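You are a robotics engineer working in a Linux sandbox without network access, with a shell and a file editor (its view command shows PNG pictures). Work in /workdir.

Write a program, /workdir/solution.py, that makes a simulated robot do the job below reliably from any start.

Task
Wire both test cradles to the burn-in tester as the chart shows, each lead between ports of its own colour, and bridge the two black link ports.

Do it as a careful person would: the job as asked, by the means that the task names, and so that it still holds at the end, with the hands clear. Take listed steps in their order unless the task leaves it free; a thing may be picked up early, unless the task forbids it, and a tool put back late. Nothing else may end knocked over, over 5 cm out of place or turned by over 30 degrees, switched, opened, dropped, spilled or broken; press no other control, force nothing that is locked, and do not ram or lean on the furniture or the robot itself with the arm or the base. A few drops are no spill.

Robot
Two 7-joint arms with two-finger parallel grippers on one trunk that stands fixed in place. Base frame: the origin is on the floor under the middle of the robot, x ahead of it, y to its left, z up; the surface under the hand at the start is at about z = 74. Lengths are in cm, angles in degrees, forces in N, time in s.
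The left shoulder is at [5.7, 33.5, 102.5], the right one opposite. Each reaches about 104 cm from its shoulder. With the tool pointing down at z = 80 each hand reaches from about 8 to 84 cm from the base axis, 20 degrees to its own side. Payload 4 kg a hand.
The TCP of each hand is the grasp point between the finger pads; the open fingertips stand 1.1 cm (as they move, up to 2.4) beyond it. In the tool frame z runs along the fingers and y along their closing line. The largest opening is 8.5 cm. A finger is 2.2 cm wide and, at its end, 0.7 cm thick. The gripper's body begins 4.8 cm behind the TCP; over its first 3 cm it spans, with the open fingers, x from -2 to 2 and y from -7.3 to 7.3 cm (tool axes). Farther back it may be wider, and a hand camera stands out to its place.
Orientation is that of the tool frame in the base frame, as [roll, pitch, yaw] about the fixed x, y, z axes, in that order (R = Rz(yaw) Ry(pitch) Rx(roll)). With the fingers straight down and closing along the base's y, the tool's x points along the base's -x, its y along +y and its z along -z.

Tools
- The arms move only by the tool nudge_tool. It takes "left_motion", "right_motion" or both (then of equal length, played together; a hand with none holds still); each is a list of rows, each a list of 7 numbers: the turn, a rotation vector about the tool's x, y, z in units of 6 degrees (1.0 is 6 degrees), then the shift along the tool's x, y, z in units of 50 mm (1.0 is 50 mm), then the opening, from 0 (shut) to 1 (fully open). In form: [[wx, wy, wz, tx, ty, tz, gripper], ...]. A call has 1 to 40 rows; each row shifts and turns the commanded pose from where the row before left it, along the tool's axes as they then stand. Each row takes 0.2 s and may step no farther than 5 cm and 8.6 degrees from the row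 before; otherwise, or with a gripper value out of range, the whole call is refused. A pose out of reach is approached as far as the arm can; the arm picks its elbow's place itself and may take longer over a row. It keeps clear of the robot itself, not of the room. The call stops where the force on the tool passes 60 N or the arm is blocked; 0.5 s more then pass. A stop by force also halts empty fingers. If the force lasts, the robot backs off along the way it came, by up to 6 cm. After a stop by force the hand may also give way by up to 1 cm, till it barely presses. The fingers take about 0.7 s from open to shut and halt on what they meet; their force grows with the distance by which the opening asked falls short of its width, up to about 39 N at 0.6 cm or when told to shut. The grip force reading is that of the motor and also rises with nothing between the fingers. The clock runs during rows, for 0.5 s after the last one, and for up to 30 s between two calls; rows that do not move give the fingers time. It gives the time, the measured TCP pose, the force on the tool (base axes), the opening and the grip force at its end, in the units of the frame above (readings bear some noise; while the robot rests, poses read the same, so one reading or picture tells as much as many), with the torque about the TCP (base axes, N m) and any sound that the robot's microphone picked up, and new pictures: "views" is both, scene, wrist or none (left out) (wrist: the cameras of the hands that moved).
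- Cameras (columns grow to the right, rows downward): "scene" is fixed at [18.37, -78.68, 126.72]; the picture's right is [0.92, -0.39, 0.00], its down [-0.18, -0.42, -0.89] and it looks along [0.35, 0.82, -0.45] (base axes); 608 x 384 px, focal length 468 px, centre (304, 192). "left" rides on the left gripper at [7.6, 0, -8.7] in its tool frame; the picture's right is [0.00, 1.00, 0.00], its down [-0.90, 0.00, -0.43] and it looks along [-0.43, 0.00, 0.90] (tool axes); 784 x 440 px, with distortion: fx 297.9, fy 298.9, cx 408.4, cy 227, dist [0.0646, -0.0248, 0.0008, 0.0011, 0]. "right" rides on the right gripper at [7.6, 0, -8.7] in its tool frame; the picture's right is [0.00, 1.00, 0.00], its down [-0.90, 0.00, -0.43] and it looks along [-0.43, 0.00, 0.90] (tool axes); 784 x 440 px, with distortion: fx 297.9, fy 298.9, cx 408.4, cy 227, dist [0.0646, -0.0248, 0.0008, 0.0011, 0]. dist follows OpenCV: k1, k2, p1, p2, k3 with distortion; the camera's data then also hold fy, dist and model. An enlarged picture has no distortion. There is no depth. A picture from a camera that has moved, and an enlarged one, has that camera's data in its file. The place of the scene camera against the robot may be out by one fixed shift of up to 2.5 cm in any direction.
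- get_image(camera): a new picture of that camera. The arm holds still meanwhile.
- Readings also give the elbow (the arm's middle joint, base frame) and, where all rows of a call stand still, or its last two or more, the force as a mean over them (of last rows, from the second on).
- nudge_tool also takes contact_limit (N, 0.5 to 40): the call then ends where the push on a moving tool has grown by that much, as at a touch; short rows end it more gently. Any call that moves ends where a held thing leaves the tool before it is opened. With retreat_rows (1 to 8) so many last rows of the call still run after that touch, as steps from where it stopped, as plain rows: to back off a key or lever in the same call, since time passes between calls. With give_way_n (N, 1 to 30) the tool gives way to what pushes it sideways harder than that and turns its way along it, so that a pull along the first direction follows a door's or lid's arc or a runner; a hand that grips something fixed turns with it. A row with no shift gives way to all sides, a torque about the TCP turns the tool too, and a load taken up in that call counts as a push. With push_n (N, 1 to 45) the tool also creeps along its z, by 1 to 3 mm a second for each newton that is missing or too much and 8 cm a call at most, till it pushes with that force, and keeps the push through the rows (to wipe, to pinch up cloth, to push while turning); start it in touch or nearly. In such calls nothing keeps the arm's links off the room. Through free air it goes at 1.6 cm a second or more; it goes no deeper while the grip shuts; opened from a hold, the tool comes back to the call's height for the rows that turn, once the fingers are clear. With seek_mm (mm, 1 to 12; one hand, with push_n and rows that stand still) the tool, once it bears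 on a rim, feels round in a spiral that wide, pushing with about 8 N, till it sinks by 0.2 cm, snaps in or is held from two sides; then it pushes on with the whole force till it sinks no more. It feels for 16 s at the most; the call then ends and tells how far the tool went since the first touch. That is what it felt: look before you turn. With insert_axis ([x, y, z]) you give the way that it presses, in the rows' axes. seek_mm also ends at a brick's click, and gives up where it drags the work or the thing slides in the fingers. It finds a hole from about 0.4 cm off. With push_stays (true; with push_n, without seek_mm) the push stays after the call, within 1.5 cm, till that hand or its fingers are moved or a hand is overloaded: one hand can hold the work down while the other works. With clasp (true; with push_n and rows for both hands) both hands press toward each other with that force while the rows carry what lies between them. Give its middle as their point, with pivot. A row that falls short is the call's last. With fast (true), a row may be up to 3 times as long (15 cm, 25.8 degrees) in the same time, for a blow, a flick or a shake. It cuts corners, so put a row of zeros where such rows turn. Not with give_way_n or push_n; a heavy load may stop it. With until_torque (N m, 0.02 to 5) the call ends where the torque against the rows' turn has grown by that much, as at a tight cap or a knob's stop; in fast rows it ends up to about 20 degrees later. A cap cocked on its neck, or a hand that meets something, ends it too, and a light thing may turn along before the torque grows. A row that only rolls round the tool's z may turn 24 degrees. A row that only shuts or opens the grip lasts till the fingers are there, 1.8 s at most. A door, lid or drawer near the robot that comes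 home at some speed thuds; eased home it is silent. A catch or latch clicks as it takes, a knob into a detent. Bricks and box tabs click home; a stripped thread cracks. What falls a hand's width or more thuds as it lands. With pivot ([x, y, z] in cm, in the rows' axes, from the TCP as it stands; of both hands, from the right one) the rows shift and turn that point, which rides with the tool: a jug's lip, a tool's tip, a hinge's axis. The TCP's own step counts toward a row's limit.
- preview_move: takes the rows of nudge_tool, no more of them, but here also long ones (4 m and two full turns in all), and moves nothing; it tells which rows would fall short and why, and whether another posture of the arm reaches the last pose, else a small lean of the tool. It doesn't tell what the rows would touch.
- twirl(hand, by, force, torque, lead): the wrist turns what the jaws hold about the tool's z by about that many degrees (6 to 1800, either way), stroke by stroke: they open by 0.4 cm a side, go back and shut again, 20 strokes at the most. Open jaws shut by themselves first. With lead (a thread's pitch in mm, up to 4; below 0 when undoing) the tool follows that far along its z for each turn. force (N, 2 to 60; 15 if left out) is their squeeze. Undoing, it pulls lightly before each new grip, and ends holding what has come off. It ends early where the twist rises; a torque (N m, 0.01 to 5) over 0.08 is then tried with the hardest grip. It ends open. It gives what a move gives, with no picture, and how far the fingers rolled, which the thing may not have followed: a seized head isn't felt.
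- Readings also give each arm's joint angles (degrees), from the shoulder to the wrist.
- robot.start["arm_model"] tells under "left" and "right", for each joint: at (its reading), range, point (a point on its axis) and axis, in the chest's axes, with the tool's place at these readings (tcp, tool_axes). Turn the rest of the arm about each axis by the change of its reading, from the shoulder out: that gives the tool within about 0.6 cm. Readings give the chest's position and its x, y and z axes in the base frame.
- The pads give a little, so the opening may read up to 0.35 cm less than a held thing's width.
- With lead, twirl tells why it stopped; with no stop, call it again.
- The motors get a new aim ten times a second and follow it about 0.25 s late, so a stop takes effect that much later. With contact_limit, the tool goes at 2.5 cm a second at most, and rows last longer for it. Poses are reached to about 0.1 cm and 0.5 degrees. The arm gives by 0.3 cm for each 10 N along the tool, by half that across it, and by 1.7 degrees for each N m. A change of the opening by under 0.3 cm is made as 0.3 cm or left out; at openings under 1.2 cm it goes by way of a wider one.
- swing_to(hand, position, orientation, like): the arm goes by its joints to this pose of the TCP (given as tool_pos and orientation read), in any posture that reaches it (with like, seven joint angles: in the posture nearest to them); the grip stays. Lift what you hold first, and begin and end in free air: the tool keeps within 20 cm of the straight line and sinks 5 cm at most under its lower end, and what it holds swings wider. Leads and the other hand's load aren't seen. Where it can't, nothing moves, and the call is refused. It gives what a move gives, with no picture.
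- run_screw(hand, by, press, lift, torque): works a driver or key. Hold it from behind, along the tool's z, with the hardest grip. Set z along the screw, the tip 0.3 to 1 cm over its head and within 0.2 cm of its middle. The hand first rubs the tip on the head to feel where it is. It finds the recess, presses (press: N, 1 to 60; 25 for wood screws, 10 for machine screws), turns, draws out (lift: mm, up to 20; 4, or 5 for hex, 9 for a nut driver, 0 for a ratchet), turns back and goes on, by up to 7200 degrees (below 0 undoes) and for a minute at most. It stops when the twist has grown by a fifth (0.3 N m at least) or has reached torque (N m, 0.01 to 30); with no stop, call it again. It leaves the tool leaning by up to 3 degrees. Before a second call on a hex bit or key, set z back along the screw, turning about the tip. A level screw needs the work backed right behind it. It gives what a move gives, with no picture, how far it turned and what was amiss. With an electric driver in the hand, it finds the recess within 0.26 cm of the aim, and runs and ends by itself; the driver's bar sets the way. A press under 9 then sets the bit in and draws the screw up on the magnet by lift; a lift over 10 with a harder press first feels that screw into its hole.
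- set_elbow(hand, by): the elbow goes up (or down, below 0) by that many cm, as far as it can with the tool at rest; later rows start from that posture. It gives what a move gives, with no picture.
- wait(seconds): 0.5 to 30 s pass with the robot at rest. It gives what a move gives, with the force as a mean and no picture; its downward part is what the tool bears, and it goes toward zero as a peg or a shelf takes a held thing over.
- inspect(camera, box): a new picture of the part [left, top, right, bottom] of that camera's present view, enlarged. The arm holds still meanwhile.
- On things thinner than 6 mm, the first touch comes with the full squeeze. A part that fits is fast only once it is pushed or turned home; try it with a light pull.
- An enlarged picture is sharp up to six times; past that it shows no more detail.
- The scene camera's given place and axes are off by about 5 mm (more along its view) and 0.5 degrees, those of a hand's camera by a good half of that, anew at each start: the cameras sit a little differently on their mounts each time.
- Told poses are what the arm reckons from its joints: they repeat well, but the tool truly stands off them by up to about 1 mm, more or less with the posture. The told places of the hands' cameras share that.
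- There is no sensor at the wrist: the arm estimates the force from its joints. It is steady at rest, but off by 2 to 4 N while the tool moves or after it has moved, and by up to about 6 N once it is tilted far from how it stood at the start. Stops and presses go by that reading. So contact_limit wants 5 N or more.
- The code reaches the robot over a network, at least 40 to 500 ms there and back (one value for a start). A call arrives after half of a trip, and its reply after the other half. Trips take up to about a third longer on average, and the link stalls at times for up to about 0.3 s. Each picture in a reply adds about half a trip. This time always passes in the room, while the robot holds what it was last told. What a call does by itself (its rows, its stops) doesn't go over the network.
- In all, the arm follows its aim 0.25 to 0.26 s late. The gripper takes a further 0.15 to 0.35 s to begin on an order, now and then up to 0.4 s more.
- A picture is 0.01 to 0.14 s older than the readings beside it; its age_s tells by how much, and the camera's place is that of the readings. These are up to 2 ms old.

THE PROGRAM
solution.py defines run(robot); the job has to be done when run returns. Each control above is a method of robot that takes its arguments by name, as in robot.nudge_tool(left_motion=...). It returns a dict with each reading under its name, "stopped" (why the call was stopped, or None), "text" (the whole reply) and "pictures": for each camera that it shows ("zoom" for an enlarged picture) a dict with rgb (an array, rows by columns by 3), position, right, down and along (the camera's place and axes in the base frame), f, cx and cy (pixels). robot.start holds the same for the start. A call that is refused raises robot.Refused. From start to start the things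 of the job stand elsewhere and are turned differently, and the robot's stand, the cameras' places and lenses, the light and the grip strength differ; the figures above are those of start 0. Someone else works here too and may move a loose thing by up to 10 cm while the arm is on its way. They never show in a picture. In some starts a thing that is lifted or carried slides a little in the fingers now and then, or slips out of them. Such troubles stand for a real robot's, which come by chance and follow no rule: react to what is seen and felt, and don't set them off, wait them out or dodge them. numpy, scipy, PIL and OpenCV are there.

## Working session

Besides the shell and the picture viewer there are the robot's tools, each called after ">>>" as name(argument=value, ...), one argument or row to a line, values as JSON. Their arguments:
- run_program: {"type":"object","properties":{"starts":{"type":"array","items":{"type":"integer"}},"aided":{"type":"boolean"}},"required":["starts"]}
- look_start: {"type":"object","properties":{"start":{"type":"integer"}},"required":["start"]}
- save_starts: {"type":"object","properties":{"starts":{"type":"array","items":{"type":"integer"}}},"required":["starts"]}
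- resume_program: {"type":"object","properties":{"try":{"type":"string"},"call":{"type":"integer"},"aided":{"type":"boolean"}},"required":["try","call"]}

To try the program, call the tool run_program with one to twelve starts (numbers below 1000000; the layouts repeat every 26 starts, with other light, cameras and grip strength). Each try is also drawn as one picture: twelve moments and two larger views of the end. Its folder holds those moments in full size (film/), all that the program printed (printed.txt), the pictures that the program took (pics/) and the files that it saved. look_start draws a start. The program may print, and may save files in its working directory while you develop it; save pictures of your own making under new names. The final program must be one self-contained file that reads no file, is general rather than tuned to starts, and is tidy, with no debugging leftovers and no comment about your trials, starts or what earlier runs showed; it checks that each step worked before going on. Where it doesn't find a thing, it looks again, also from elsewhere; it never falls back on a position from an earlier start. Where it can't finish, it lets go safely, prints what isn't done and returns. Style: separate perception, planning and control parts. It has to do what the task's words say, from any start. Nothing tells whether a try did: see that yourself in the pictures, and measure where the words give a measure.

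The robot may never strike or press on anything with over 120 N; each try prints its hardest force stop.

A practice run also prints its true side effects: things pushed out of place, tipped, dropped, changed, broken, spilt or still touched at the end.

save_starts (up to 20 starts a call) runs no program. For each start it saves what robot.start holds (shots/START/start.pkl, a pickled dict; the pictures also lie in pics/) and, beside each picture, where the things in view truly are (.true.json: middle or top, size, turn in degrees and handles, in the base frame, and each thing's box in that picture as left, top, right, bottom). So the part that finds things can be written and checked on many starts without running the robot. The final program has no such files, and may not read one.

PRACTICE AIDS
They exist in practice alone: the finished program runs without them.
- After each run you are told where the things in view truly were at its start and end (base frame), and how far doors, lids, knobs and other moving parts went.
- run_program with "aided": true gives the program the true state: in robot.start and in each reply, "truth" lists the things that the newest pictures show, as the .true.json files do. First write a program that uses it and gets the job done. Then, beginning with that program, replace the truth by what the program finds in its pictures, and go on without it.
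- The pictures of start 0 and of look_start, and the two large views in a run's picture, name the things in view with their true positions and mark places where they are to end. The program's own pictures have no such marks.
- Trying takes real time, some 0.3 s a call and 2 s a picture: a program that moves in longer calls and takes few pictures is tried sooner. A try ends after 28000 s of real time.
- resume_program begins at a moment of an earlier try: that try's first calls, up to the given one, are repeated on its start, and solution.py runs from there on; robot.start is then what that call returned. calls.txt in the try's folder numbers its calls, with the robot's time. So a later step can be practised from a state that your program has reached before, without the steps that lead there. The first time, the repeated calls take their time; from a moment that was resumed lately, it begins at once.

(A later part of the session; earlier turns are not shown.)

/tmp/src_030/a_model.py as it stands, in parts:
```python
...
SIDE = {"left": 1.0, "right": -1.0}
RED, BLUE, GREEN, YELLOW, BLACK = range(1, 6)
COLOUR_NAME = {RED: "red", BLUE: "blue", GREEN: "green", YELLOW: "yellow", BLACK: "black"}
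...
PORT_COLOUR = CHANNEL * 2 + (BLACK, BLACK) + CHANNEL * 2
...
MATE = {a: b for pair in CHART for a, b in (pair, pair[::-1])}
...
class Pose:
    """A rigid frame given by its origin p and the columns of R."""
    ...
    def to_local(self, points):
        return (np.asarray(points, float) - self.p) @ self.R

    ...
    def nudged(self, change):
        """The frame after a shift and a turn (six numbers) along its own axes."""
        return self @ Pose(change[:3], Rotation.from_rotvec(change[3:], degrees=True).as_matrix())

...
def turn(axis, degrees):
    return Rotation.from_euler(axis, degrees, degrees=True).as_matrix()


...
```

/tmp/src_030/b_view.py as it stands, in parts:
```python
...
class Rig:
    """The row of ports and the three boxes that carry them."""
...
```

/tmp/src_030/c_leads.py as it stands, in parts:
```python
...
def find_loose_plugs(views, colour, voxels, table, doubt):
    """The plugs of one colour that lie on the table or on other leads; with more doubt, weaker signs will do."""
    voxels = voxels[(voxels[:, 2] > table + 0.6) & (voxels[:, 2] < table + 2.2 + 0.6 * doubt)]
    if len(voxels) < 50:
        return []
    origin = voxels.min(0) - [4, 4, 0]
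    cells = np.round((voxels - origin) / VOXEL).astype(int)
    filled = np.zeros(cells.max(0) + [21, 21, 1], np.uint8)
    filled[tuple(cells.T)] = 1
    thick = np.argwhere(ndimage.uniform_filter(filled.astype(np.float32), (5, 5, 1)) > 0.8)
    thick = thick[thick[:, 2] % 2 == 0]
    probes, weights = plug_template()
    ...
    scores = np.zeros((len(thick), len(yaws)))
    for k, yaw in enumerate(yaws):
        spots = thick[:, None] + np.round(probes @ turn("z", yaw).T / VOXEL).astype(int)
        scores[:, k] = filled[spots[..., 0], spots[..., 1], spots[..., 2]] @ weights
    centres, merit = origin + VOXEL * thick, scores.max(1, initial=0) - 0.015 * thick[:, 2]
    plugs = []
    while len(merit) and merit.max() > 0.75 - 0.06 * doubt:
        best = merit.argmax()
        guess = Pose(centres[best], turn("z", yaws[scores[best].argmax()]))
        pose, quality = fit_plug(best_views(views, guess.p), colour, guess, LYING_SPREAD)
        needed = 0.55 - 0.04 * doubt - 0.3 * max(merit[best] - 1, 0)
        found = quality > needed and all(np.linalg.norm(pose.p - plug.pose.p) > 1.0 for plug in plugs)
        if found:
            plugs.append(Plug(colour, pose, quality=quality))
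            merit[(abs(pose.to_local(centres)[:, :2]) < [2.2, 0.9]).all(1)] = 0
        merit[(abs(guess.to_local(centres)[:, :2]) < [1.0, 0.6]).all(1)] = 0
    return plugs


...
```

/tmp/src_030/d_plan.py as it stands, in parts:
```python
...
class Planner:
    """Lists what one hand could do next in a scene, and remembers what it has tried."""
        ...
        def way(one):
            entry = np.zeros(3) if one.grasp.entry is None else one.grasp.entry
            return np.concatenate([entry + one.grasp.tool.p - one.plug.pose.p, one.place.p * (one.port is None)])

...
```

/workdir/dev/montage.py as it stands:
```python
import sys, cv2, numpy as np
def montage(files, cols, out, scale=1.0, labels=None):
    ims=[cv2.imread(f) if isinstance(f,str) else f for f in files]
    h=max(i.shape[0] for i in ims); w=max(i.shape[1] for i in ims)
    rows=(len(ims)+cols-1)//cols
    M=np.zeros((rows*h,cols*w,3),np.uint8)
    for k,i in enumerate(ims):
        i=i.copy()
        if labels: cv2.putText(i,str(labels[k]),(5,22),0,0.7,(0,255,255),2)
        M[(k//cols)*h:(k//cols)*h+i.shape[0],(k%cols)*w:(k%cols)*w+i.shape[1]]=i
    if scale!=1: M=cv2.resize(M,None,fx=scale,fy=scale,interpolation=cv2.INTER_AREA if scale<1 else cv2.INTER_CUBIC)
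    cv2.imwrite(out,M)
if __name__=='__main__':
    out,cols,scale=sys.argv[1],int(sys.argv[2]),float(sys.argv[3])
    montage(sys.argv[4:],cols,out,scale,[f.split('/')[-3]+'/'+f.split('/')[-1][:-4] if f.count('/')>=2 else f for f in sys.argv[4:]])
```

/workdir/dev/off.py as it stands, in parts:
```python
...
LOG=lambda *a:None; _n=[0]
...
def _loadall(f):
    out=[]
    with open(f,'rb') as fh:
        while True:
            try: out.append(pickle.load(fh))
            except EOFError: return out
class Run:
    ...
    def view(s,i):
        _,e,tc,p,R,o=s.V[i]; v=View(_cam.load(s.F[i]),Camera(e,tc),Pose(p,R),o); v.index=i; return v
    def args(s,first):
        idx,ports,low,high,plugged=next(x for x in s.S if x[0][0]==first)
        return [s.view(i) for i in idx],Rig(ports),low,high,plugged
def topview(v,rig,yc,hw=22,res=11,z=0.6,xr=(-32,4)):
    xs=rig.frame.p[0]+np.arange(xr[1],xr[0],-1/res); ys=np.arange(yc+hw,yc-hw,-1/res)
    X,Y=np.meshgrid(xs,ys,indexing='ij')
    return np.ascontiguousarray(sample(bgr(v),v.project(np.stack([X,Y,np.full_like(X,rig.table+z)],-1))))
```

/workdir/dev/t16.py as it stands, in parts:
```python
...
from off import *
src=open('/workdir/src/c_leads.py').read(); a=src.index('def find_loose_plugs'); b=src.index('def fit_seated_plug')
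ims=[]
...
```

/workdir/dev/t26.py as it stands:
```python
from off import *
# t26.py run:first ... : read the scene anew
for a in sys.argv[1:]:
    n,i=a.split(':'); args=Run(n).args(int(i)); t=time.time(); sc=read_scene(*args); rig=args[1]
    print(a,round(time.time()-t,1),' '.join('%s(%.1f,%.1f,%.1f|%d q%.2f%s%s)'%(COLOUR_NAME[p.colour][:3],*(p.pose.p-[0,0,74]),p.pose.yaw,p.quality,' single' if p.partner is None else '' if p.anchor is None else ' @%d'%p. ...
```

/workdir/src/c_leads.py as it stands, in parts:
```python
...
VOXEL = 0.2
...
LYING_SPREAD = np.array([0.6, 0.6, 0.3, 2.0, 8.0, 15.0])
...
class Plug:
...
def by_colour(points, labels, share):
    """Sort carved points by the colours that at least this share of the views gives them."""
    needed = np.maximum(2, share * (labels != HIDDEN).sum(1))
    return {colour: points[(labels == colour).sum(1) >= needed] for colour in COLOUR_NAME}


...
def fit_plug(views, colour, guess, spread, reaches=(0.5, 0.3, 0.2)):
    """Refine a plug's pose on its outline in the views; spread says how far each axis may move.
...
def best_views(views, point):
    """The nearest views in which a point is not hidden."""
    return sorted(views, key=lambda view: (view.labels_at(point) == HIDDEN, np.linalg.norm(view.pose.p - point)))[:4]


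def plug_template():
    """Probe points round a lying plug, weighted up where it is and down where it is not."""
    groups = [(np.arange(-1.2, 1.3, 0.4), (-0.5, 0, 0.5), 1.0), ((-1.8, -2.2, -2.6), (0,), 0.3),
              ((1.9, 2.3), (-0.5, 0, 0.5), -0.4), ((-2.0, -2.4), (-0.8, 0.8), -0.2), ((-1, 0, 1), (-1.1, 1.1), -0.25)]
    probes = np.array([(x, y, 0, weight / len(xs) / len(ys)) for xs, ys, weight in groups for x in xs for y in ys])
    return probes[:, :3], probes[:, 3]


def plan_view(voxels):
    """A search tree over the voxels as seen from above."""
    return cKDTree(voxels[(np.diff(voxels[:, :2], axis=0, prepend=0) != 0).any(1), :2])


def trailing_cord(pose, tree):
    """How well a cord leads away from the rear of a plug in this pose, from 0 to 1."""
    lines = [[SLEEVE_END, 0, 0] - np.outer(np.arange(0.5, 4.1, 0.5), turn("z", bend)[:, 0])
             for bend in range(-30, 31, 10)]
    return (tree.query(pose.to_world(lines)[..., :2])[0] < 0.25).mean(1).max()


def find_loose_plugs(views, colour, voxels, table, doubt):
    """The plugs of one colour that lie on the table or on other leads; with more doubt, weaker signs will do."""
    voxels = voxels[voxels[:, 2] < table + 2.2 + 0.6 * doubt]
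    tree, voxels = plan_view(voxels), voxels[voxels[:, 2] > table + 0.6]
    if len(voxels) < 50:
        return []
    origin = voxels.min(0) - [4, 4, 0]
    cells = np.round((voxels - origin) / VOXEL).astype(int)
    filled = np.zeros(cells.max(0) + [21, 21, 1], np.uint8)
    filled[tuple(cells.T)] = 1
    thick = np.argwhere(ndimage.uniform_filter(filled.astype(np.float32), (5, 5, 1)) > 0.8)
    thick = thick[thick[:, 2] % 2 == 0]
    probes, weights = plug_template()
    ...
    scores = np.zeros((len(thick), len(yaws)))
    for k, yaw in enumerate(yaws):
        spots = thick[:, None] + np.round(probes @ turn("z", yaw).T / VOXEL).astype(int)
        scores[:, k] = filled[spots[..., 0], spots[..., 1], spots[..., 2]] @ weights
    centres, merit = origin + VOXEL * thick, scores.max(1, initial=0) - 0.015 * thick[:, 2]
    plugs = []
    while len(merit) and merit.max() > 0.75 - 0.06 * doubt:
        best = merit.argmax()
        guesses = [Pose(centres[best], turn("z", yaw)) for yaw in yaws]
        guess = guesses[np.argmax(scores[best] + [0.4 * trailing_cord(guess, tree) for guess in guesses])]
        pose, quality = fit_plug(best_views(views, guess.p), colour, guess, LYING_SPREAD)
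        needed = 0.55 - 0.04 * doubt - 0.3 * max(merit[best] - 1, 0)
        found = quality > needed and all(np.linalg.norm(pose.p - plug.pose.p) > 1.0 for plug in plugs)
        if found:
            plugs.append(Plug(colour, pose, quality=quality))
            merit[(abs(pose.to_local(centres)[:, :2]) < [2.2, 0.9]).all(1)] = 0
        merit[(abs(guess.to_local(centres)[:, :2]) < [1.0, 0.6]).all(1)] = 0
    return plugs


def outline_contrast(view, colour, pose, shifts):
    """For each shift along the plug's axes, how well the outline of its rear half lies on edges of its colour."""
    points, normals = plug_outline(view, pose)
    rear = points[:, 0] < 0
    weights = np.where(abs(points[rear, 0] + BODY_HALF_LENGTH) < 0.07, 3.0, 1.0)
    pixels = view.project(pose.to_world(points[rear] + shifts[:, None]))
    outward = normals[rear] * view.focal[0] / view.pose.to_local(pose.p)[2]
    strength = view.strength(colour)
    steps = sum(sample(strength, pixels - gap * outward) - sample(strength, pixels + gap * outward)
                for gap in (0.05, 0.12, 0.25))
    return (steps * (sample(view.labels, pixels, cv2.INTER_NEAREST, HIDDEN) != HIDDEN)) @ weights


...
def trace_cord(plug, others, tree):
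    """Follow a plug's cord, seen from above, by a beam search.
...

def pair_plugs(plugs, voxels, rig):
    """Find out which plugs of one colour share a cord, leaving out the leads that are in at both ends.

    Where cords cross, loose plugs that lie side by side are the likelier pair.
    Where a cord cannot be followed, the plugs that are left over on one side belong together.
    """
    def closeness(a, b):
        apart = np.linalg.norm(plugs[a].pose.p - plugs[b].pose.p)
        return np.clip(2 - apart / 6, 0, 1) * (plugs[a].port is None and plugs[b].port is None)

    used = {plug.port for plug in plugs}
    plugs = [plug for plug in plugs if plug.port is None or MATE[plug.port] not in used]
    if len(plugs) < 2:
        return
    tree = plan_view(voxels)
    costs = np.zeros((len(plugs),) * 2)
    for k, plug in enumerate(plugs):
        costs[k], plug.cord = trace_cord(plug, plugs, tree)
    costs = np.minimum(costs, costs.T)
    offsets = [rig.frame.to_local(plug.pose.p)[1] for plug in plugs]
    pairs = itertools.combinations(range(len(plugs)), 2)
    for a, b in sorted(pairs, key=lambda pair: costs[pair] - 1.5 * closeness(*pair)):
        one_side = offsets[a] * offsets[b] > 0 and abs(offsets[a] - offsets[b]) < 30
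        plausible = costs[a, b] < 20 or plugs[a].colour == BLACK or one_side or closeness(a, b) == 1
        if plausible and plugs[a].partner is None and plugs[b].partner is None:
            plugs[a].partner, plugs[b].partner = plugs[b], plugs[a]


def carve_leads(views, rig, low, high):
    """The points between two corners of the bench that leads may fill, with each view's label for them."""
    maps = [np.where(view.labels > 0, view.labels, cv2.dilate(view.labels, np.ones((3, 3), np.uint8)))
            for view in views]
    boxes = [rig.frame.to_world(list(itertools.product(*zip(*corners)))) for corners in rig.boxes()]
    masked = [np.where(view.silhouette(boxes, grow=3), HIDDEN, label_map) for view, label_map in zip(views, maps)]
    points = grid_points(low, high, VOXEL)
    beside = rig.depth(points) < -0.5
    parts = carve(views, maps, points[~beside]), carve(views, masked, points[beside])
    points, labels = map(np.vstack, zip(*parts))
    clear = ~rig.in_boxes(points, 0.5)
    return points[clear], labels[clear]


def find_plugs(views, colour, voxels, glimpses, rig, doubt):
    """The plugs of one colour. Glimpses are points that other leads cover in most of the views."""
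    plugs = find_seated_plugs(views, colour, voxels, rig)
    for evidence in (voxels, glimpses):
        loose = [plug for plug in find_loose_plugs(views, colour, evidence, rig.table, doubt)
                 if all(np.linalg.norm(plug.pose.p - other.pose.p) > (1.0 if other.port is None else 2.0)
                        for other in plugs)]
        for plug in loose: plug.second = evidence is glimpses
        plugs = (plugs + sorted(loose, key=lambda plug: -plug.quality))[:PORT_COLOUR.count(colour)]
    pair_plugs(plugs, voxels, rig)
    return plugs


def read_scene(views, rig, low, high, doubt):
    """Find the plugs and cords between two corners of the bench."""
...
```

```bash
cd /workdir/dev; cat > t27.py <<'EOF'
from off import *
import off
# t27.py run:first:colour:x:y : candidates near a point
_fp=fit_plug
for a in sys.argv[1:]:
    n,i,c,x,y=a.split(':'); views,rig,low,high,doubt=Run(n).args(int(i)); x,y=float(x),float(y); c=int(c)
    points,labels=carve_leads(views,rig,[x-9,y-9,low[2]],[x+9,y+9,high[2]])
    def fp(v,col,guess,spread,*k):
        pose,q=_fp(v,col,guess,spread,*k); fl=_fp(v,col,guess.nudged([0,0,0,0,0,180]),spread,*k)
        L=sys._getframe(1).f_locals; sc=L['scores'][L['best']]; k=int(round((guess.yaw+180)/10))%36
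        print('   guess',guess.p,round(guess.yaw),'merit %.2f'%L['merit'][L['best']],'score %.2f opp %.2f'%(sc[k],sc[(k+18)%36]),'tail %.2f opp %.2f'%(trailing_cord(guess,L['tree']),trailing_cord(guess.nudged([0,0,0,0,0,180]),L['tree'])),'->',pose.p,round(pose.yaw),'q %.2f'%q,'flipped q %.2f'%fl[1]); return pose,q
    off.fit_plug=fp
    for share in (0.6,0.3):
        print(a,share); find_loose_plugs(views,c,by_colour(points,labels,share)[c],rig.table,doubt)
EOF
python t27.py 026_start150:33:2:54.5:15.6 025_start129:176:2:59:-3 026_start151:102:2:47:14.5 030_start156:252:2:54:-10 030_start170:432:2:65:17.5
```

```text
026_start150:33:2:54.5:15.6 0.6
   guess [56.7  13.6  74.69] 0 merit 1.26 score 1.26 opp 0.69 tail 1.00 opp 0.00 -> [56.82 13.62 74.65] -5 q 0.85 flipped q 0.65
   guess [54.3  15.6  74.69] -20 merit 1.12 score 1.12 opp 0.69 tail 1.00 opp 0.62 -> [54.49 15.59 74.68] -23 q 0.95 flipped q 0.71
   guess [54.5  13.8  74.69] -60 merit 0.81 score 0.60 opp 0.07 tail 1.00 opp 0.00 -> [54.84 14.04 74.78] -47 q 0.19 flipped q 0.34
   guess [52.3  16.4  74.69] 170 merit 0.75 score 0.75 opp 0.17 tail 1.00 opp 0.62 -> [52.49 16.13 74.62] 175 q 0.33 flipped q 0.41
026_start150:33:2:54.5:15.6 0.3
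   guess [56.7  13.8  74.69] 0 merit 1.21 score 1.21 opp 0.55 tail 1.00 opp 0.00 -> [56.82 13.62 74.65] -5 q 0.86 flipped q 0.65
   guess [54.5  15.6  74.69] -20 merit 1.12 score 1.12 opp 0.59 tail 1.00 opp 0.62 -> [54.49 15.59 74.68] -23 q 0.94 flipped q 0.71
   guess [54.5  14.2  74.69] 160 merit 0.88 score 0.88 opp 0.13 tail 0.50 opp 0.62 -> [54.88 14.05 74.62] 158 q 0.33 flipped q 0.28
   guess [52.3  16.4  74.69] 170 merit 0.75 score 0.75 opp 0.17 tail 1.00 opp 0.62 -> [52.49 16.13 74.62] 175 q 0.33 flipped q 0.41
025_start129:176:2:59:-3 0.6
   guess [59.2 -6.6 74.7] 0 merit 1.30 score 1.30 opp 0.73 tail 1.00 opp 0.00 -> [58.97 -6.52 74.83] 4 q 0.91 flipped q 0.72
   guess [57.4 -2.6 74.7] 0 merit 0.85 score 0.66 opp 0.85 tail 1.00 opp 0.38 -> [58.2  -2.62 74.82] 6 q 0.46 flipped q 0.41
025_start129:176:2:59:-3 0.3
   guess [58.8 -6.6 74.7] 10 merit 1.30 score 1.30 opp 0.73 tail 1.00 opp 0.00 -> [58.97 -6.52 74.84] 5 q 0.89 flipped q 0.71
   guess [57.4 -2.6 75.1] -180 merit 1.03 score 1.06 opp 0.63 tail 0.38 opp 1.00 -> [58.22 -2.56 75.07] 178 q 0.39 flipped q 0.40
026_start151:102:2:47:14.5 0.6
   guess [47.2 11.3 74.7] 20 merit 1.25 score 1.25 opp 0.85 tail 1.00 opp 0.00 -> [47.49 11.17 74.92] 17 q 0.88 flipped q 0.74
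026_start151:102:2:47:14.5 0.3
   guess [47.4 11.1 74.7] 20 merit 1.25 score 1.25 opp 0.69 tail 1.00 opp 0.00 -> [47.49 11.17 74.91] 17 q 0.90 flipped q 0.75
030_start156:252:2:54:-10 0.6
   guess [53.6 -6.4 74.7] 80 merit 1.26 score 1.26 opp 0.56 tail 1.00 opp 0.00 -> [53.68 -6.57 74.81] 79 q 0.90 flipped q 0.75
   guess [55.2 -8.4 74.7] 70 merit 1.26 score 1.26 opp 0.66 tail 1.00 opp 0.00 -> [55.17 -8.25 74.91] 68 q 0.83 flipped q 0.76
   guess [ 53.2 -13.6  74.7] -80 merit 1.01 score 1.01 opp 0.51 tail 1.00 opp 0.12 -> [ 53.05 -13.96  75.06] -98 q 0.56 flipped q 0.67
   guess [53.4 -9.  75.5] 110 merit 0.82 score 0.60 opp 0.30 tail 1.00 opp 0.00 -> [53.61 -9.01 75.17] 100 q 0.28 flipped q 0.30
   guess [ 54.2 -10.8  75.1] -70 merit 0.77 score 0.80 opp 0.15 tail 0.88 opp 0.00 -> [ 53.92 -10.64  75.04] -70 q 0.26 flipped q 0.15
030_start156:252:2:54:-10 0.3
   guess [55.2 -8.4 75.5] 70 merit 1.20 score 1.26 opp 0.69 tail 1.00 opp 0.00 -> [55.16 -8.25 74.95] 68 q 0.87 flipped q 0.77
   guess [53.4 -6.8 75.5] 80 merit 1.15 score 1.21 opp 0.64 tail 1.00 opp 0.00 -> [53.67 -6.58 74.83] 79 q 0.88 flipped q 0.74
   guess [54.4 -7.6 75.1] 60 merit 0.97 score 1.00 opp 0.55 tail 1.00 opp 0.00 -> [53.65 -7.18 74.78] 77 q 0.61 flipped q 0.23
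   guess [ 53.2 -13.6  74.7] -80 merit 0.95 score 0.95 opp 0.51 tail 1.00 opp 0.12 -> [ 53.05 -13.96  75.06] -98 q 0.57 flipped q 0.67
   guess [54.8 -6.6 74.7] 100 merit 0.85 score 0.79 opp 0.29 tail 1.00 opp 0.00 -> [54.43 -6.25 74.72] 126 q 0.30 flipped q 0.21
   guess [53.8 -9.  75.5] -150 merit 0.83 score 0.89 opp 0.29 tail 0.25 opp 0.00 -> [54.22 -9.2  75.5 ] -135 q 0.26 flipped q 0.20
030_start170:432:2:65:17.5 0.6
   guess [67.2 20.1 77.9] 0 merit 1.06 score 1.30 opp 0.64 tail 1.00 opp 0.00 -> [67.98 20.08 78.25] 0 q 0.71 flipped q 0.62
   guess [64.6 17.1 74.7] -130 merit 1.02 score 1.02 opp 0.76 tail 0.88 opp 1.00 -> [64.94 17.5  74.72] -134 q 0.47 flipped q 0.69
   guess [63.4 15.9 74.7] -150 merit 0.69 score 0.69 opp 0.14 tail 1.00 opp 0.75 -> [63.21 16.17 74.39] -151 q 0.29 flipped q 0.28
   guess [65.6 20.1 77.9] 0 merit 0.58 score 0.71 opp 0.64 tail 0.88 opp 0.25 -> [66.63 20.17 77.65] -1 q 0.26 flipped q 0.36
030_start170:432:2:65:17.5 0.3
   guess [64.6 17.1 74.7] -130 merit 1.07 score 1.07 opp 0.80 tail 0.88 opp 1.00 -> [64.94 17.5  74.72] -134 q 0.47 flipped q 0.69
   guess [67.2 20.1 77.9] 0 merit 1.06 score 1.30 opp 0.64 tail 1.00 opp 0.00 -> [67.98 20.08 78.25] 0 q 0.71 flipped q 0.62
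   guess [63.4 15.9 74.7] -150 merit 0.69 score 0.69 opp 0.14 tail 1.00 opp 0.75 -> [63.21 16.17 74.39] -151 q 0.29 flipped q 0.29
   guess [65.6 20.1 77.9] 0 merit 0.58 score 0.71 opp 0.64 tail 0.88 opp 0.25 -> [66.63 20.17 77.65] -1 q 0.26 flipped q 0.36
```

```bash
cd /workdir; python - <<'EOF'
p='/workdir/src/c_leads.py'; s=open(p).read()
a=s.index('def plan_view'); b=s.index('def find_loose_plugs')
s=s[:a]+'''def fit_lying_plug(views, colour, guess):
    """Fit a loose plug near the guess; if it fits poorly, it may point the other way."""
    views = best_views(views, guess.p)
    fits = [fit_plug(views, colour, guess, LYING_SPREAD)]
    if fits[0][1] < 0.85:
        fits.append(fit_plug(views, colour, guess.nudged([0, 0, 0, 0, 0, 180]), LYING_SPREAD))
    return max(fits, key=lambda fit: fit[1])


'''+s[b:]
s=s.replace('''    voxels = voxels[voxels[:, 2] < table + 2.2 + 0.6 * doubt]
    tree, voxels = plan_view(voxels), voxels[voxels[:, 2] > table + 0.6]
''','''    voxels = voxels[(voxels[:, 2] > table + 0.6) & (voxels[:, 2] < table + 2.2 + 0.6 * doubt)]
''')
s=s.replace('''        guesses = [Pose(centres[best], turn("z", yaw)) for yaw in yaws]
        guess = guesses[np.argmax(scores[best] + [0.4 * trailing_cord(guess, tree) for guess in guesses])]
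        pose, quality = fit_plug(best_views(views, guess.p), colour, guess, LYING_SPREAD)
''','''        guess = Pose(centres[best], turn("z", yaws[scores[best].argmax()]))
        pose, quality = fit_lying_plug(views, colour, guess)
''')
a=s.index('def pair_plugs'); b=s.index('def carve_leads')
s=s[:a]+'''def pair_plugs(plugs, voxels, rig):
    """Find out which plugs of one colour share a cord, leaving out the leads that are in at both ends.

    Where cords cross or touch, well-seen plugs on the same side of the bench are the likelier pair.
    Where a cord cannot be followed, the plugs that are left over on one side belong together.
    """
    def closeness(a, b):
        apart = np.linalg.norm(plugs[a].pose.p - plugs[b].pose.p)
        return np.clip(2 - apart / 6, 0, 1) * (plugs[a].port is None and plugs[b].port is None)

    def mismatch(a, b):
        straddle = np.clip(-offsets[a] * offsets[b] / 40, 0, 1) * (plugs[a].colour != BLACK)
        vagueness = sum(max(0.8 - plugs[k].quality, 0) for k in (a, b))
        return costs[a, b] + 12 * straddle + 15 * vagueness - 1.5 * closeness(a, b)

    used = {plug.port for plug in plugs}
    plugs = [plug for plug in plugs if plug.port is None or MATE[plug.port] not in used]
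    if len(plugs) < 2:
        return
    tree = cKDTree(voxels[(np.diff(voxels[:, :2], axis=0, prepend=0) != 0).any(1), :2])
    costs = np.zeros((len(plugs),) * 2)
    for k, plug in enumerate(plugs):
        costs[k], plug.cord = trace_cord(plug, plugs, tree)
    costs = np.minimum(costs, costs.T)
    offsets = [rig.frame.to_local(plug.pose.p)[1] for plug in plugs]
    for a, b in sorted(itertools.combinations(range(len(plugs)), 2), key=lambda pair: mismatch(*pair)):
        one_side = offsets[a] * offsets[b] > 0 and abs(offsets[a] - offsets[b]) < 30
        plausible = mismatch(a, b) < 20 or plugs[a].colour == BLACK or one_side or closeness(a, b) == 1
        LOG('pair', plugs[a].colour, offsets[a], offsets[b], costs[a, b], mismatch(a, b))
        if plausible and plugs[a].partner is None and plugs[b].partner is None:
            plugs[a].partner, plugs[b].partner = plugs[b], plugs[a]


'''+s[b:]
open(p,'w').write(s)
EOF
cd dev; sed -i 's/^for a in sys.argv\[1:\]:/import off\nif os.environ.get("L"): off.LOG=lambda *a: print("    ",*[round(float(x),1) if isinstance(x,(float,np.floating)) else x for x in a])\nfor a in sys.argv[1:]:/' t26.py
L=1 python t26.py 030_start156:252 030_start170:{288,312,324,432,468} | cut -c1-200 ; python t26.py 026_start150:33 026_start142:126 | cut -c1-400
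cat > t28.py <<'EOF'
from off import *
# first survey of each layout, the given hand
hand=sys.argv[1]; done={}
for d in sorted(glob.glob('/workdir/runs/02[56]*')+glob.glob('/workdir/runs/030*')):
    done.setdefault(int(d.split('start')[-1])%26,d.split('/')[-1])
ims=[];lab=[]
for L,n in sorted(done.items()):
    R=Run(n)
    for idx,ports,low,high,_ in R.S:
        rig=Rig(ports); s=1 if low[1]-rig.frame.p[1]>-30 else -1
        if s==SIDE[hand]: break
    yc=rig.frame.p[1]+s*17; i=min(idx,key=lambda i:np.linalg.norm(R.V[i][3][:2]-[rig.frame.p[0]-23,rig.frame.p[1]+s*11]))
    ims.append(topview(R.view(i),rig,yc,22,6.6,0.6,(-36,-1))); lab.append(f'L{L}')
montage(ims,6,'/workdir/view/m1.png',1,lab)
EOF
python t28.py left
```

```text
     pair 2 -5.0 -12.2 56.0 57.0
     pair 2 -6.7 -12.2 59.4 60.1
     pair 2 -5.0 -6.7 72.7 71.2
     pair 2 11.5 -5.0 78.1 90.1
     pair 2 11.5 -6.7 83.6 95.6
     pair 2 11.5 -12.2 96.1 110.4
     pair 3 -36.2 -30.4 2.1 0.6
     pair 3 8.5 -36.2 115.3 127.3
     pair 3 8.5 -30.4 123.3 135.3
030_start156:252 13.3 blu(53.7,-6.6,0.8|79 q0.91) blu(55.2,-8.2,0.9|67 q0.84 single) blu(53.1,-13.7,1.1|80 q0.65) gre(53.8,-37.8,0.7|32 q0.98) gre(54.8,-31.9,0.7|31 q0.97)
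     pair 2 11.5 8.6 1.7 1.8
     pair 2 -8.5 -16.9 2.1 2.1
     pair 2 -16.9 8.6 2.5 14.6
     pair 2 11.5 -8.5 2.7 14.7
     pair 2 -8.5 8.6 3.1 15.2
     pair 2 11.5 -16.9 7.6 19.6
     pair 3 -28.6 -33.1 1.7 0.2
030_start170:288 15.7 blu(57.0,-8.4,0.8|-56 q0.93 @11) blu(66.8,17.2,0.8|35 q0.80 @5) gre(60.2,-20.0,0.7|-10 q0.97) gre(59.7,-24.5,0.7|-8 q0.94)
     pair 2 -8.5 -17.1 2.2 2.2
     pair 2 -17.1 8.6 1.2 13.4
     pair 2 -8.5 8.6 2.1 14.4
030_start170:312 14.7 blu(55.9,-8.5,0.8|-66 q0.86 @11) blu(66.8,17.2,0.7|36 q0.78 single)
     pair 2 11.5 8.6 1.9 1.9
     pair 2 -8.5 -17.1 2.1 2.1
     pair 2 8.6 -17.1 1.3 13.3
     pair 2 11.5 -8.5 1.6 13.6
     pair 2 -8.5 8.6 2.1 14.1
     pair 2 11.5 -17.1 2.7 14.7
030_start170:324 18.1 blu(66.8,17.2,0.9|35 q0.91 @5) blu(55.9,-8.5,0.9|-65 q0.85 @11)
     pair 2 -8.5 -17.1 1.9 1.9
     pair 2 11.5 9.1 2.3 3.6
     pair 2 11.5 -8.5 1.6 13.6
     pair 2 11.5 -17.1 1.9 13.9
     pair 2 -17.1 9.1 1.2 14.6
     pair 2 -8.5 9.1 2.2 15.5
030_start170:432 26.9 blu(55.9,-8.5,0.7|-65 q0.83 @11) blu(65.0,17.6,0.8|46 q0.71 @5)
     pair 2 11.5 6.5 2.2 2.2
     pair 2 -8.5 -18.5 2.5 2.5
     pair 2 -8.5 6.5 1.7 13.7
     pair 2 11.5 -18.5 1.7 13.7
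     pair 2 -18.5 6.5 1.9 13.9
     pair 2 11.5 -8.5 2.0 14.0
030_start170:468 15.2 blu(56.5,-9.9,0.9|-60 q0.96 @11) blu(60.5,15.1,0.8|45 q0.85 @5)
026_start150:33 6.6 red(57.5,29.9,0.7|-2 q0.99) red(58.3,33.9,0.7|-1 q0.97) blu(56.4,-1.7,0.6|-3 q0.96) blu(57.5,2.2,0.6|-4 q0.93) blu(54.5,15.6,0.7|-23 q0.91) blu(56.8,13.6,0.7|-5 q0.85) gre(49.2,38.2,0.6|14 q0.97) gre(50.0,41.9,0.6|13 q0.96) yel(58.9,26.3,0.7|8 q0.97) yel(58.2,18.3,0.7|-4 q0.92) yel(54.5,-5.4,0.6|-9 q0.90 single) bla(58.2,9.7,0.5|-12 q0.91) bla(56.4,6.0,0.5|-12 q0.91)
026_start142:126 5.5 blu(54.7,-5.9,0.7|-6 q0.89) blu(56.0,-2.0,0.6|-7 q0.79) yel(56.2,-10.1,0.7|2 q0.88 single) yel(48.9,18.7,0.8|5 q0.68) yel(50.3,20.3,0.8|0 q0.67) bla(57.4,-0.8,0.5|-24 q0.71 @8)
```

View /workdir/view/m1.png

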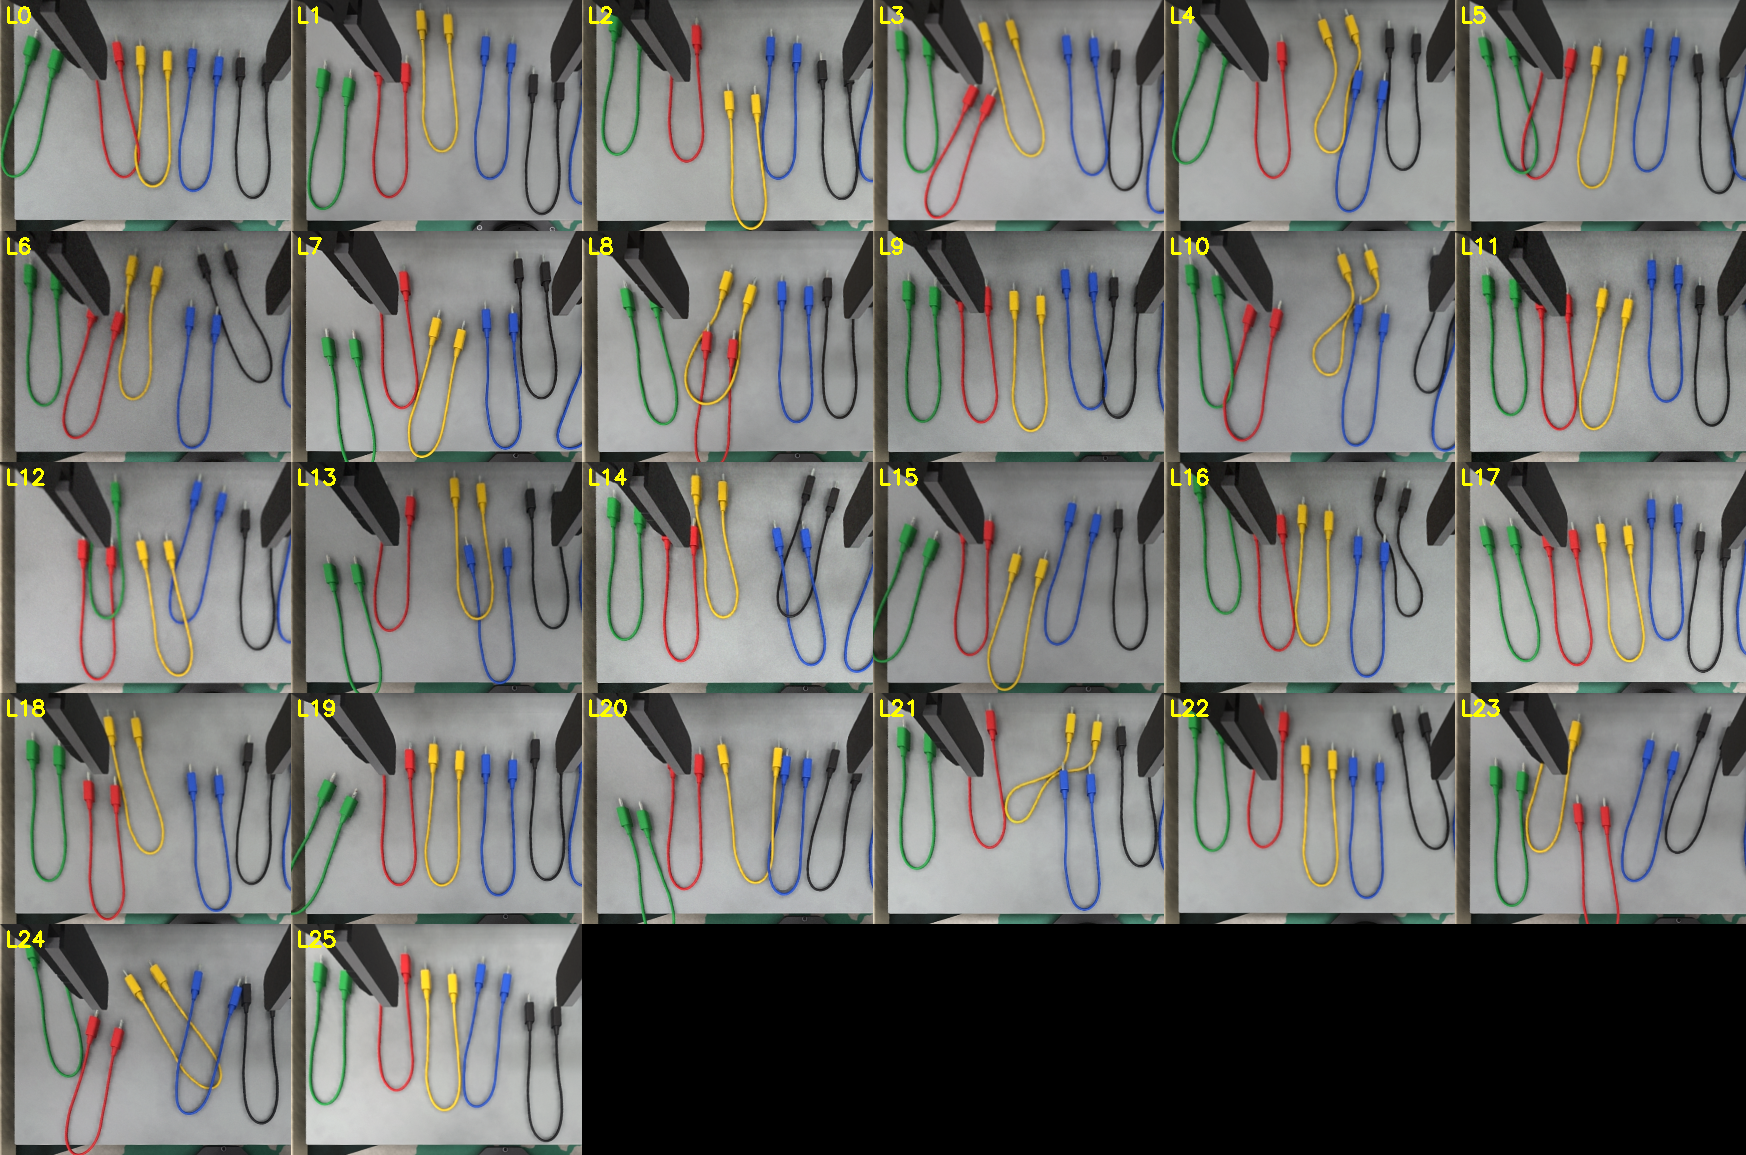

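```bash
cd /workdir/dev; cat > t29.py <<'EOF'
from off import *
from off import _loadall
# t29.py run:first ... : best steps of each kind
for a in sys.argv[1:]:
    n,i=a.split(':'); R=Run(n); args=R.args(int(i)); sc=read_scene(*args); rig=args[1]
    _,clutter,home,hand=next(p for p in _loadall(f'/workdir/runs/{n}/plans.pkl') if p[0]==int(i)+6)
    steps=Planner(rig,clutter,hand).steps(sc,home); print(a,' '.join('%s(%.1f,%.1f|%d)'%(COLOUR_NAME[p.colour][:3],*p.pose.p[:2],p.pose.yaw) for p in sc.loose)); seen=set()
    for s in steps:
        k=(s.plug,s.port,s.grasp.tow is None)
        if k in seen: continue
        seen.add(k); print('   ',COLOUR_NAME[s.plug.colour],s.plug.pose.p[:2],'port',s.port,'cost %.1f g %.1f'%(s.cost,s.grasp.cost),'open',s.grasp.opening,'entry',s.grasp.entry,'place',s.place.p[:2],'TOW' if s.grasp.tow is not None else '')
        if len(seen)>5: break
EOF
python t29.py 030_start170:{135,144,150,156,162,192}; grep -n -A14 "^STEP blue \[62.*port None" ../runs/030_start170/log.txt | sed -n '45,62p' | cut -c1-220
```

```text
030_start170:135 blu(57.6,16.9|59) blu(56.0,2.4|-16) blu(54.1,-1.3|-16) blu(61.1,14.7|26) gre(58.4,41.7|-11) gre(60.1,38.5|-2) yel(57.6,27.4|-4) yel(64.0,-0.5|0) yel(58.1,24.6|3) yel(64.8,3.5|-1)
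    blue [61.08 14.73] port None cost -1.9 g 0.1 open 0.0 entry None place [60.96 13.24] 
    blue [61.08 14.73] port 5 cost 0.0 g 0.0 open 2.6 entry None place [59.28 13.87] 
    blue [61.08 14.73] port None cost 1.1 g 2.4 open 0.0 entry [ 1.89 -0.66  0.  ] place [57.69  9.78] TOW
    blue [57.64 16.9 ] port 1 cost 2.0 g 0.2 open 2.1 entry None place [56.64 15.17] 
    yellow [58.12 24.57] port 7 cost 3.2 g 1.6 open 2.1 entry [-0.9  -1.79  0.  ] place [57.22 22.78] 
    yellow [58.12 24.57] port None cost 5.3 g 1.2 open 0.0 entry [-0.12  2.    0.  ] place [57.   22.33] 
030_start170:144 blu(54.1,-1.3|-17) blu(56.0,2.4|-17) blu(63.6,22.5|64) gre(58.4,41.7|-11) gre(60.1,38.5|-2) yel(57.6,27.4|-4) yel(58.1,24.6|2) yel(64.0,-0.5|0) yel(64.8,3.5|-1)
    blue [63.64 22.53] port None cost -7.6 g 1.4 open 0.0 entry None place [58.68 19.16] TOW
    blue [63.64 22.53] port None cost -6.7 g 2.3 open 0.0 entry [1.83 3.78 0.  ] place [58.68 19.16] 
    yellow [58.13 24.57] port 7 cost 0.3 g 1.6 open 2.1 entry [-0.91 -1.78  0.  ] place [57.22 22.79] 
    yellow [58.13 24.57] port None cost 2.4 g 1.2 open 0.0 entry [-0.91 -1.78  0.  ] place [56.99 22.35] 
    green [60.12 38.52] port 6 cost 2.6 g 3.0 open 2.1 entry [-0.24 -5.49  0.  ] place [59.88 33.02] 
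    yellow [58.13 24.57] port None cost 3.0 g 1.1 open 0.0 entry None place [54.77 22.4 ] TOW
030_start170:150 blu(56.0,2.3|-17) blu(54.1,-1.3|-16) blu(62.0,20.8|73) gre(58.4,41.7|-11) gre(60.1,38.5|-2) yel(57.6,27.5|-4) yel(58.1,24.6|2) yel(64.0,-0.5|0) yel(64.8,3.5|-2)
    blue [61.98 20.79] port None cost -9.2 g 1.1 open 0.0 entry [-1.15  0.34  0.  ] place [53.71 18.82] 
    blue [61.98 20.79] port 1 cost -8.4 g 5.6 open 3.6 entry [ 1.46 -5.3   0.  ] place [63.44 15.49] 
    blue [61.98 20.79] port None cost -8.3 g 1.3 open 0.0 entry None place [63.37 14.95] TOW
    yellow [58.11 24.56] port 7 cost 0.2 g 1.6 open 2.1 entry [-0.92 -1.78  0.  ] place [57.19 22.78] 
    yellow [58.11 24.56] port None cost 2.4 g 1.2 open 0.0 entry [-0.92 -1.78  0.  ] place [56.96 22.34] 
    green [60.12 38.5 ] port 6 cost 2.6 g 2.9 open 2.1 entry [-0.24 -5.49  0.  ] place [59.88 33.01] 
030_start170:156 blu(56.0,2.3|-17) blu(54.1,-1.3|-16) blu(63.0,22.1|62) gre(58.4,41.7|-11) gre(60.1,38.5|-2) yel(57.6,27.4|-4) yel(64.0,-0.5|0) yel(58.1,24.6|3) yel(64.8,3.5|-1)
    blue [63.01 22.09] port None cost -8.5 g 1.6 open 0.0 entry [-2.86 -0.89  0.  ] place [59.01 21.93] 
    blue [63.01 22.09] port None cost -7.6 g 1.4 open 0.0 entry None place [63.35 13.6 ] TOW
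    yellow [58.12 24.58] port 7 cost 0.3 g 1.6 open 2.1 entry [-0.9  -1.78  0.  ] place [57.21 22.79] 
    yellow [58.12 24.58] port None cost 2.5 g 1.2 open 0.0 entry [-0.9  -1.78  0.  ] place [56.99 22.35] 
    green [60.11 38.52] port 6 cost 2.6 g 3.0 open 2.1 entry [-0.26 -5.49  0.  ] place [59.85 33.02] 
    yellow [58.12 24.58] port None cost 3.0 g 1.4 open 0.0 entry None place [56.31 21.01] TOW
030_start170:162 blu(54.1,-1.3|-16) blu(56.0,2.3|-16) blu(62.2,22.0|70) gre(58.4,41.7|-11) gre(60.1,38.5|-2) yel(57.6,27.4|-4) yel(64.0,-0.5|0) yel(58.1,24.6|2) yel(64.8,3.5|-1)
    blue [62.18 21.96] port None cost -10.6 g 0.5 open 0.0 entry None place [58.25 21.22] 
    blue [62.18 21.96] port None cost -8.4 g 2.7 open 0.0 entry [0.91 0.78 0.  ] place [58.25 21.22] TOW
    yellow [58.12 24.56] port 7 cost 0.4 g 1.6 open 2.1 entry [-1.68 -1.08  0.  ] place [56.44 23.47] 
    yellow [58.12 24.56] port None cost 2.3 g 1.1 open 0.0 entry [-1.01 -0.65  0.  ] place [56.98 22.33] 
    green [60.14 38.49] port 6 cost 2.6 g 2.7 open 2.1 entry [-5.5   0.22  0.  ] place [54.65 38.72] 
    yellow [58.12 24.56] port None cost 3.1 g 1.1 open 0.0 entry None place [54.76 22.39] TOW
030_start170:192 blu(54.1,-1.3|-16) blu(56.0,2.3|-17) blu(63.4,20.1|54) gre(58.4,41.7|-11) gre(60.1,38.5|-2) yel(57.6,27.4|-5) yel(58.1,24.6|2) yel(64.0,-0.5|0) yel(64.9,3.5|-1)
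    blue [63.39 20.1 ] port 1 cost -9.0 g 5.0 open 3.6 entry [-0.16 -3.    0.  ] place [63.22 17.11] 
    blue [63.39 20.1 ] port None cost -8.5 g 1.2 open 0.0 entry None place [62.85 14.13] TOW
    blue [63.39 20.1 ] port None cost -8.4 g 1.8 open 0.0 entry [-0.21  1.18  0.  ] place [54.92 20.86] 
    yellow [58.13 24.56] port 7 cost 0.4 g 1.6 open 2.1 entry [-1.69 -1.07  0.  ] place [56.43 23.49] 
    yellow [58.13 24.56] port None cost 2.3 g 1.1 open 0.0 entry [-1.02 -0.64  0.  ] place [56.96 22.35] 
    green [60.13 38.52] port 6 cost 2.6 g 2.6 open 2.1 entry [0.25 5.49 0.  ] place [60.38 44.02] 
```

```bash
cd /workdir; python - <<'EOF'
p='/workdir/src/c_leads.py'; s=open(p).read()
a=s.index('def find_loose_plugs'); b=s.index('def outline_contrast')
s=s[:a]+'''def plug_candidates(voxels):
    """The places in some voxels where a plug may lie, each with its likeliest heading and its merit."""
    origin = voxels.min(0) - [4, 4, 0]
    cells = np.round((voxels - origin) / VOXEL).astype(int)
    filled = np.zeros(cells.max(0) + [21, 21, 1], np.uint8)
    filled[tuple(cells.T)] = 1
    thick = np.argwhere(ndimage.uniform_filter(filled.astype(np.float32), (5, 5, 1)) > 0.8)
    thick = thick[thick[:, 2] % 2 == 0]
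    probes, weights = plug_template()
    yaws = np.arange(-180, 180, 10)
    scores = np.zeros((len(thick), len(yaws)))
    for k, yaw in enumerate(yaws):
        spots = thick[:, None] + np.round(probes @ turn("z", yaw).T / VOXEL).astype(int)
        scores[:, k] = filled[spots[..., 0], spots[..., 1], spots[..., 2]] @ weights
    return origin + VOXEL * thick, yaws[scores.argmax(1)], scores.max(1) - 0.015 * thick[:, 2]


def find_loose_plugs(views, colour, voxels, known, table, doubt):
    """Further plugs of one colour that lie on the table or on other leads; with more doubt, weaker signs will do."""
    def strike_out(pose, size):
        merit[(abs(pose.to_local(centres)) < size).all(1)] = 0

    def is_new(pose):
        return all(np.linalg.norm(pose.p - plug.pose.p) > (1.0 if plug.port is None else 2.0) for plug in known + found)

    voxels = voxels[(voxels[:, 2] > table + 0.6) & (voxels[:, 2] < table + 2.2 + 0.6 * doubt)]
    if len(voxels) < 50:
        return []
    centres, yaws, merit = plug_candidates(voxels)
    found = []
    for plug in known:
        strike_out(plug.pose, [2.2, 0.9, 2.5])
    while merit.max(initial=0) > 0.75 - 0.06 * doubt:
        best = merit.argmax()
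        guess = Pose(centres[best], turn("z", yaws[best]))
        pose, quality = fit_lying_plug(views, colour, guess)
        if quality > 0.55 - 0.04 * doubt - 0.3 * max(merit[best] - 1, 0) and is_new(pose):
            found.append(Plug(colour, pose, quality=quality))
            strike_out(pose, [2.2, 0.9, 4.0])
        strike_out(guess, [1.0, 0.6, 4.0])
    return sorted(found, key=lambda plug: -plug.quality)


'''+s[b:]
a=s.index('        loose = [plug for plug in find_loose_plugs(views, colour, evidence'); b=s.index('    pair_plugs(plugs, voxels, rig)\n    return plugs')
s=s[:a]+'''        plugs += find_loose_plugs(views, colour, evidence, plugs, rig.table, doubt)
        LOG([setattr(plug, 'second', getattr(plug, 'second', evidence is glimpses)) for plug in plugs] and '', end=None)
    plugs = plugs[:PORT_COLOUR.count(colour)]
'''+s[b:]
s=s.replace("        LOG([setattr(plug, 'second', getattr(plug, 'second', evidence is glimpses)) for plug in plugs] and '', end=None)\n","        LOG('  pass', [setattr(plug, 'second', getattr(plug, 'second', evidence is glimpses)) for plug in plugs] and '')\n")
s=s.replace("        LOG('pair', plugs[a].colour, offsets[a], offsets[b], costs[a, b], mismatch(a, b))\n","")
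open(p,'w').write(s)
EOF
cd dev; python t26.py 030_start161:143 025_start138:69 026_start148:191 026_start142:90 030_start156:252 030_start160:269 030_start170:{288,432} | cut -c1-420
cat > t30.py <<'EOF'
from off import *
import re
# t30.py part : read every second logged scene anew and keep it
part=int(sys.argv[1]); os.makedirs('/tmp/sc',exist_ok=True)
runs=[d.split('/')[-1] for d in sorted(glob.glob('/workdir/runs/02[56]*')+glob.glob('/workdir/runs/030*'))]
for n in runs[part::2]:
    R=Run(n); out={}
    for idx,*_ in R.S[::2]:
        args=R.args(idx[0]); sc=read_scene(*args)
        out[idx[0]]=(args[1].ports,args[2],args[4],sc.cords.astype(np.float32),[(p.colour,p.pose.p,p.pose.R,p.port,p.quality,None if p.partner is None else sc.plugs.index(p.partner),p.cord,getattr(p,'second',False)) for p in sc.plugs])
    pickle.dump(out,open(f'/tmp/sc/{n}.pkl','wb'))
EOF
export OMP_NUM_THREADS=1 OPENBLAS_NUM_THREADS=1; nohup python t30.py 0 > /tmp/t30_0.log 2>&1 & 
export OMP_NUM_THREADS=1 OPENBLAS_NUM_THREADS=1; cd /workdir/dev; nohup python t30.py 1 > /tmp/t30_1.log 2>&1 &
```

```text
030_start161:143 15.7 red(51.7,-22.2,0.7|12 q0.98) red(51.6,-18.1,0.8|12 q0.96) blu(55.8,-1.7,0.9|-9 q0.96) blu(54.7,-5.8,0.9|-6 q0.95) gre(67.5,-36.6,0.7|3 q0.92) gre(67.9,-32.5,0.8|4 q0.72) yel(56.4,-9.4,0.8|-6 q0.94) yel(55.2,-13.3,0.8|-5 q0.93)
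025_start138:69 6.2 blu(56.7,-5.1,0.6|5 q0.94) blu(57.6,-2.3,0.6|8 q0.86) gre(58.0,35.8,0.7|9 q0.98) gre(57.9,31.7,0.6|9 q0.67 2nd) yel(59.7,-10.0,0.6|1 q0.86 single) yel(63.0,25.5,1.1|-67 q0.73) yel(60.1,27.8,0.9|18 q0.67) bla(58.9,5.2,0.5|-1 q0.97) bla(58.8,1.6,0.5|0 q0.94)
026_start148:191 14.1 red(48.8,-25.2,0.8|0 q0.93) red(49.4,-22.3,0.7|-8 q0.72 2nd) gre(52.6,-35.9,0.8|7 q0.99) gre(52.9,-31.8,0.8|7 q0.96)
026_start142:90 5.5 blu(60.0,7.5,0.8|-50 q0.96 @1) blu(56.0,-2.0,0.7|-7 q0.85) blu(54.7,-5.9,0.7|-6 q0.80) yel(56.1,-10.1,0.7|1 q0.84 single) yel(50.0,21.1,0.7|4 q0.68) yel(49.5,19.6,0.8|4 q0.55 2nd) bla(54.7,5.6,0.6|0 q0.97) bla(53.9,1.6,0.5|0 q0.87)
030_start156:252 12.0 blu(53.7,-6.6,0.8|79 q0.91) blu(55.2,-8.2,0.9|67 q0.84 single) blu(53.1,-13.7,1.1|80 q0.65) gre(53.8,-37.8,0.7|32 q0.98) gre(54.8,-31.9,0.7|31 q0.97)
030_start160:269 12.4 red(50.6,-22.0,0.7|-4 q0.94) red(51.7,-18.0,0.7|-2 q0.62 2nd)
030_start170:288 14.5 blu(57.0,-8.4,0.8|-56 q0.93 @11) blu(66.8,17.2,0.8|35 q0.80 @5) gre(60.2,-20.0,0.7|-10 q0.97) gre(59.7,-24.5,0.7|-8 q0.94)
030_start170:432 22.5 blu(55.9,-8.5,0.7|-65 q0.83 @11) blu(65.0,17.6,0.8|46 q0.71 @5)
```

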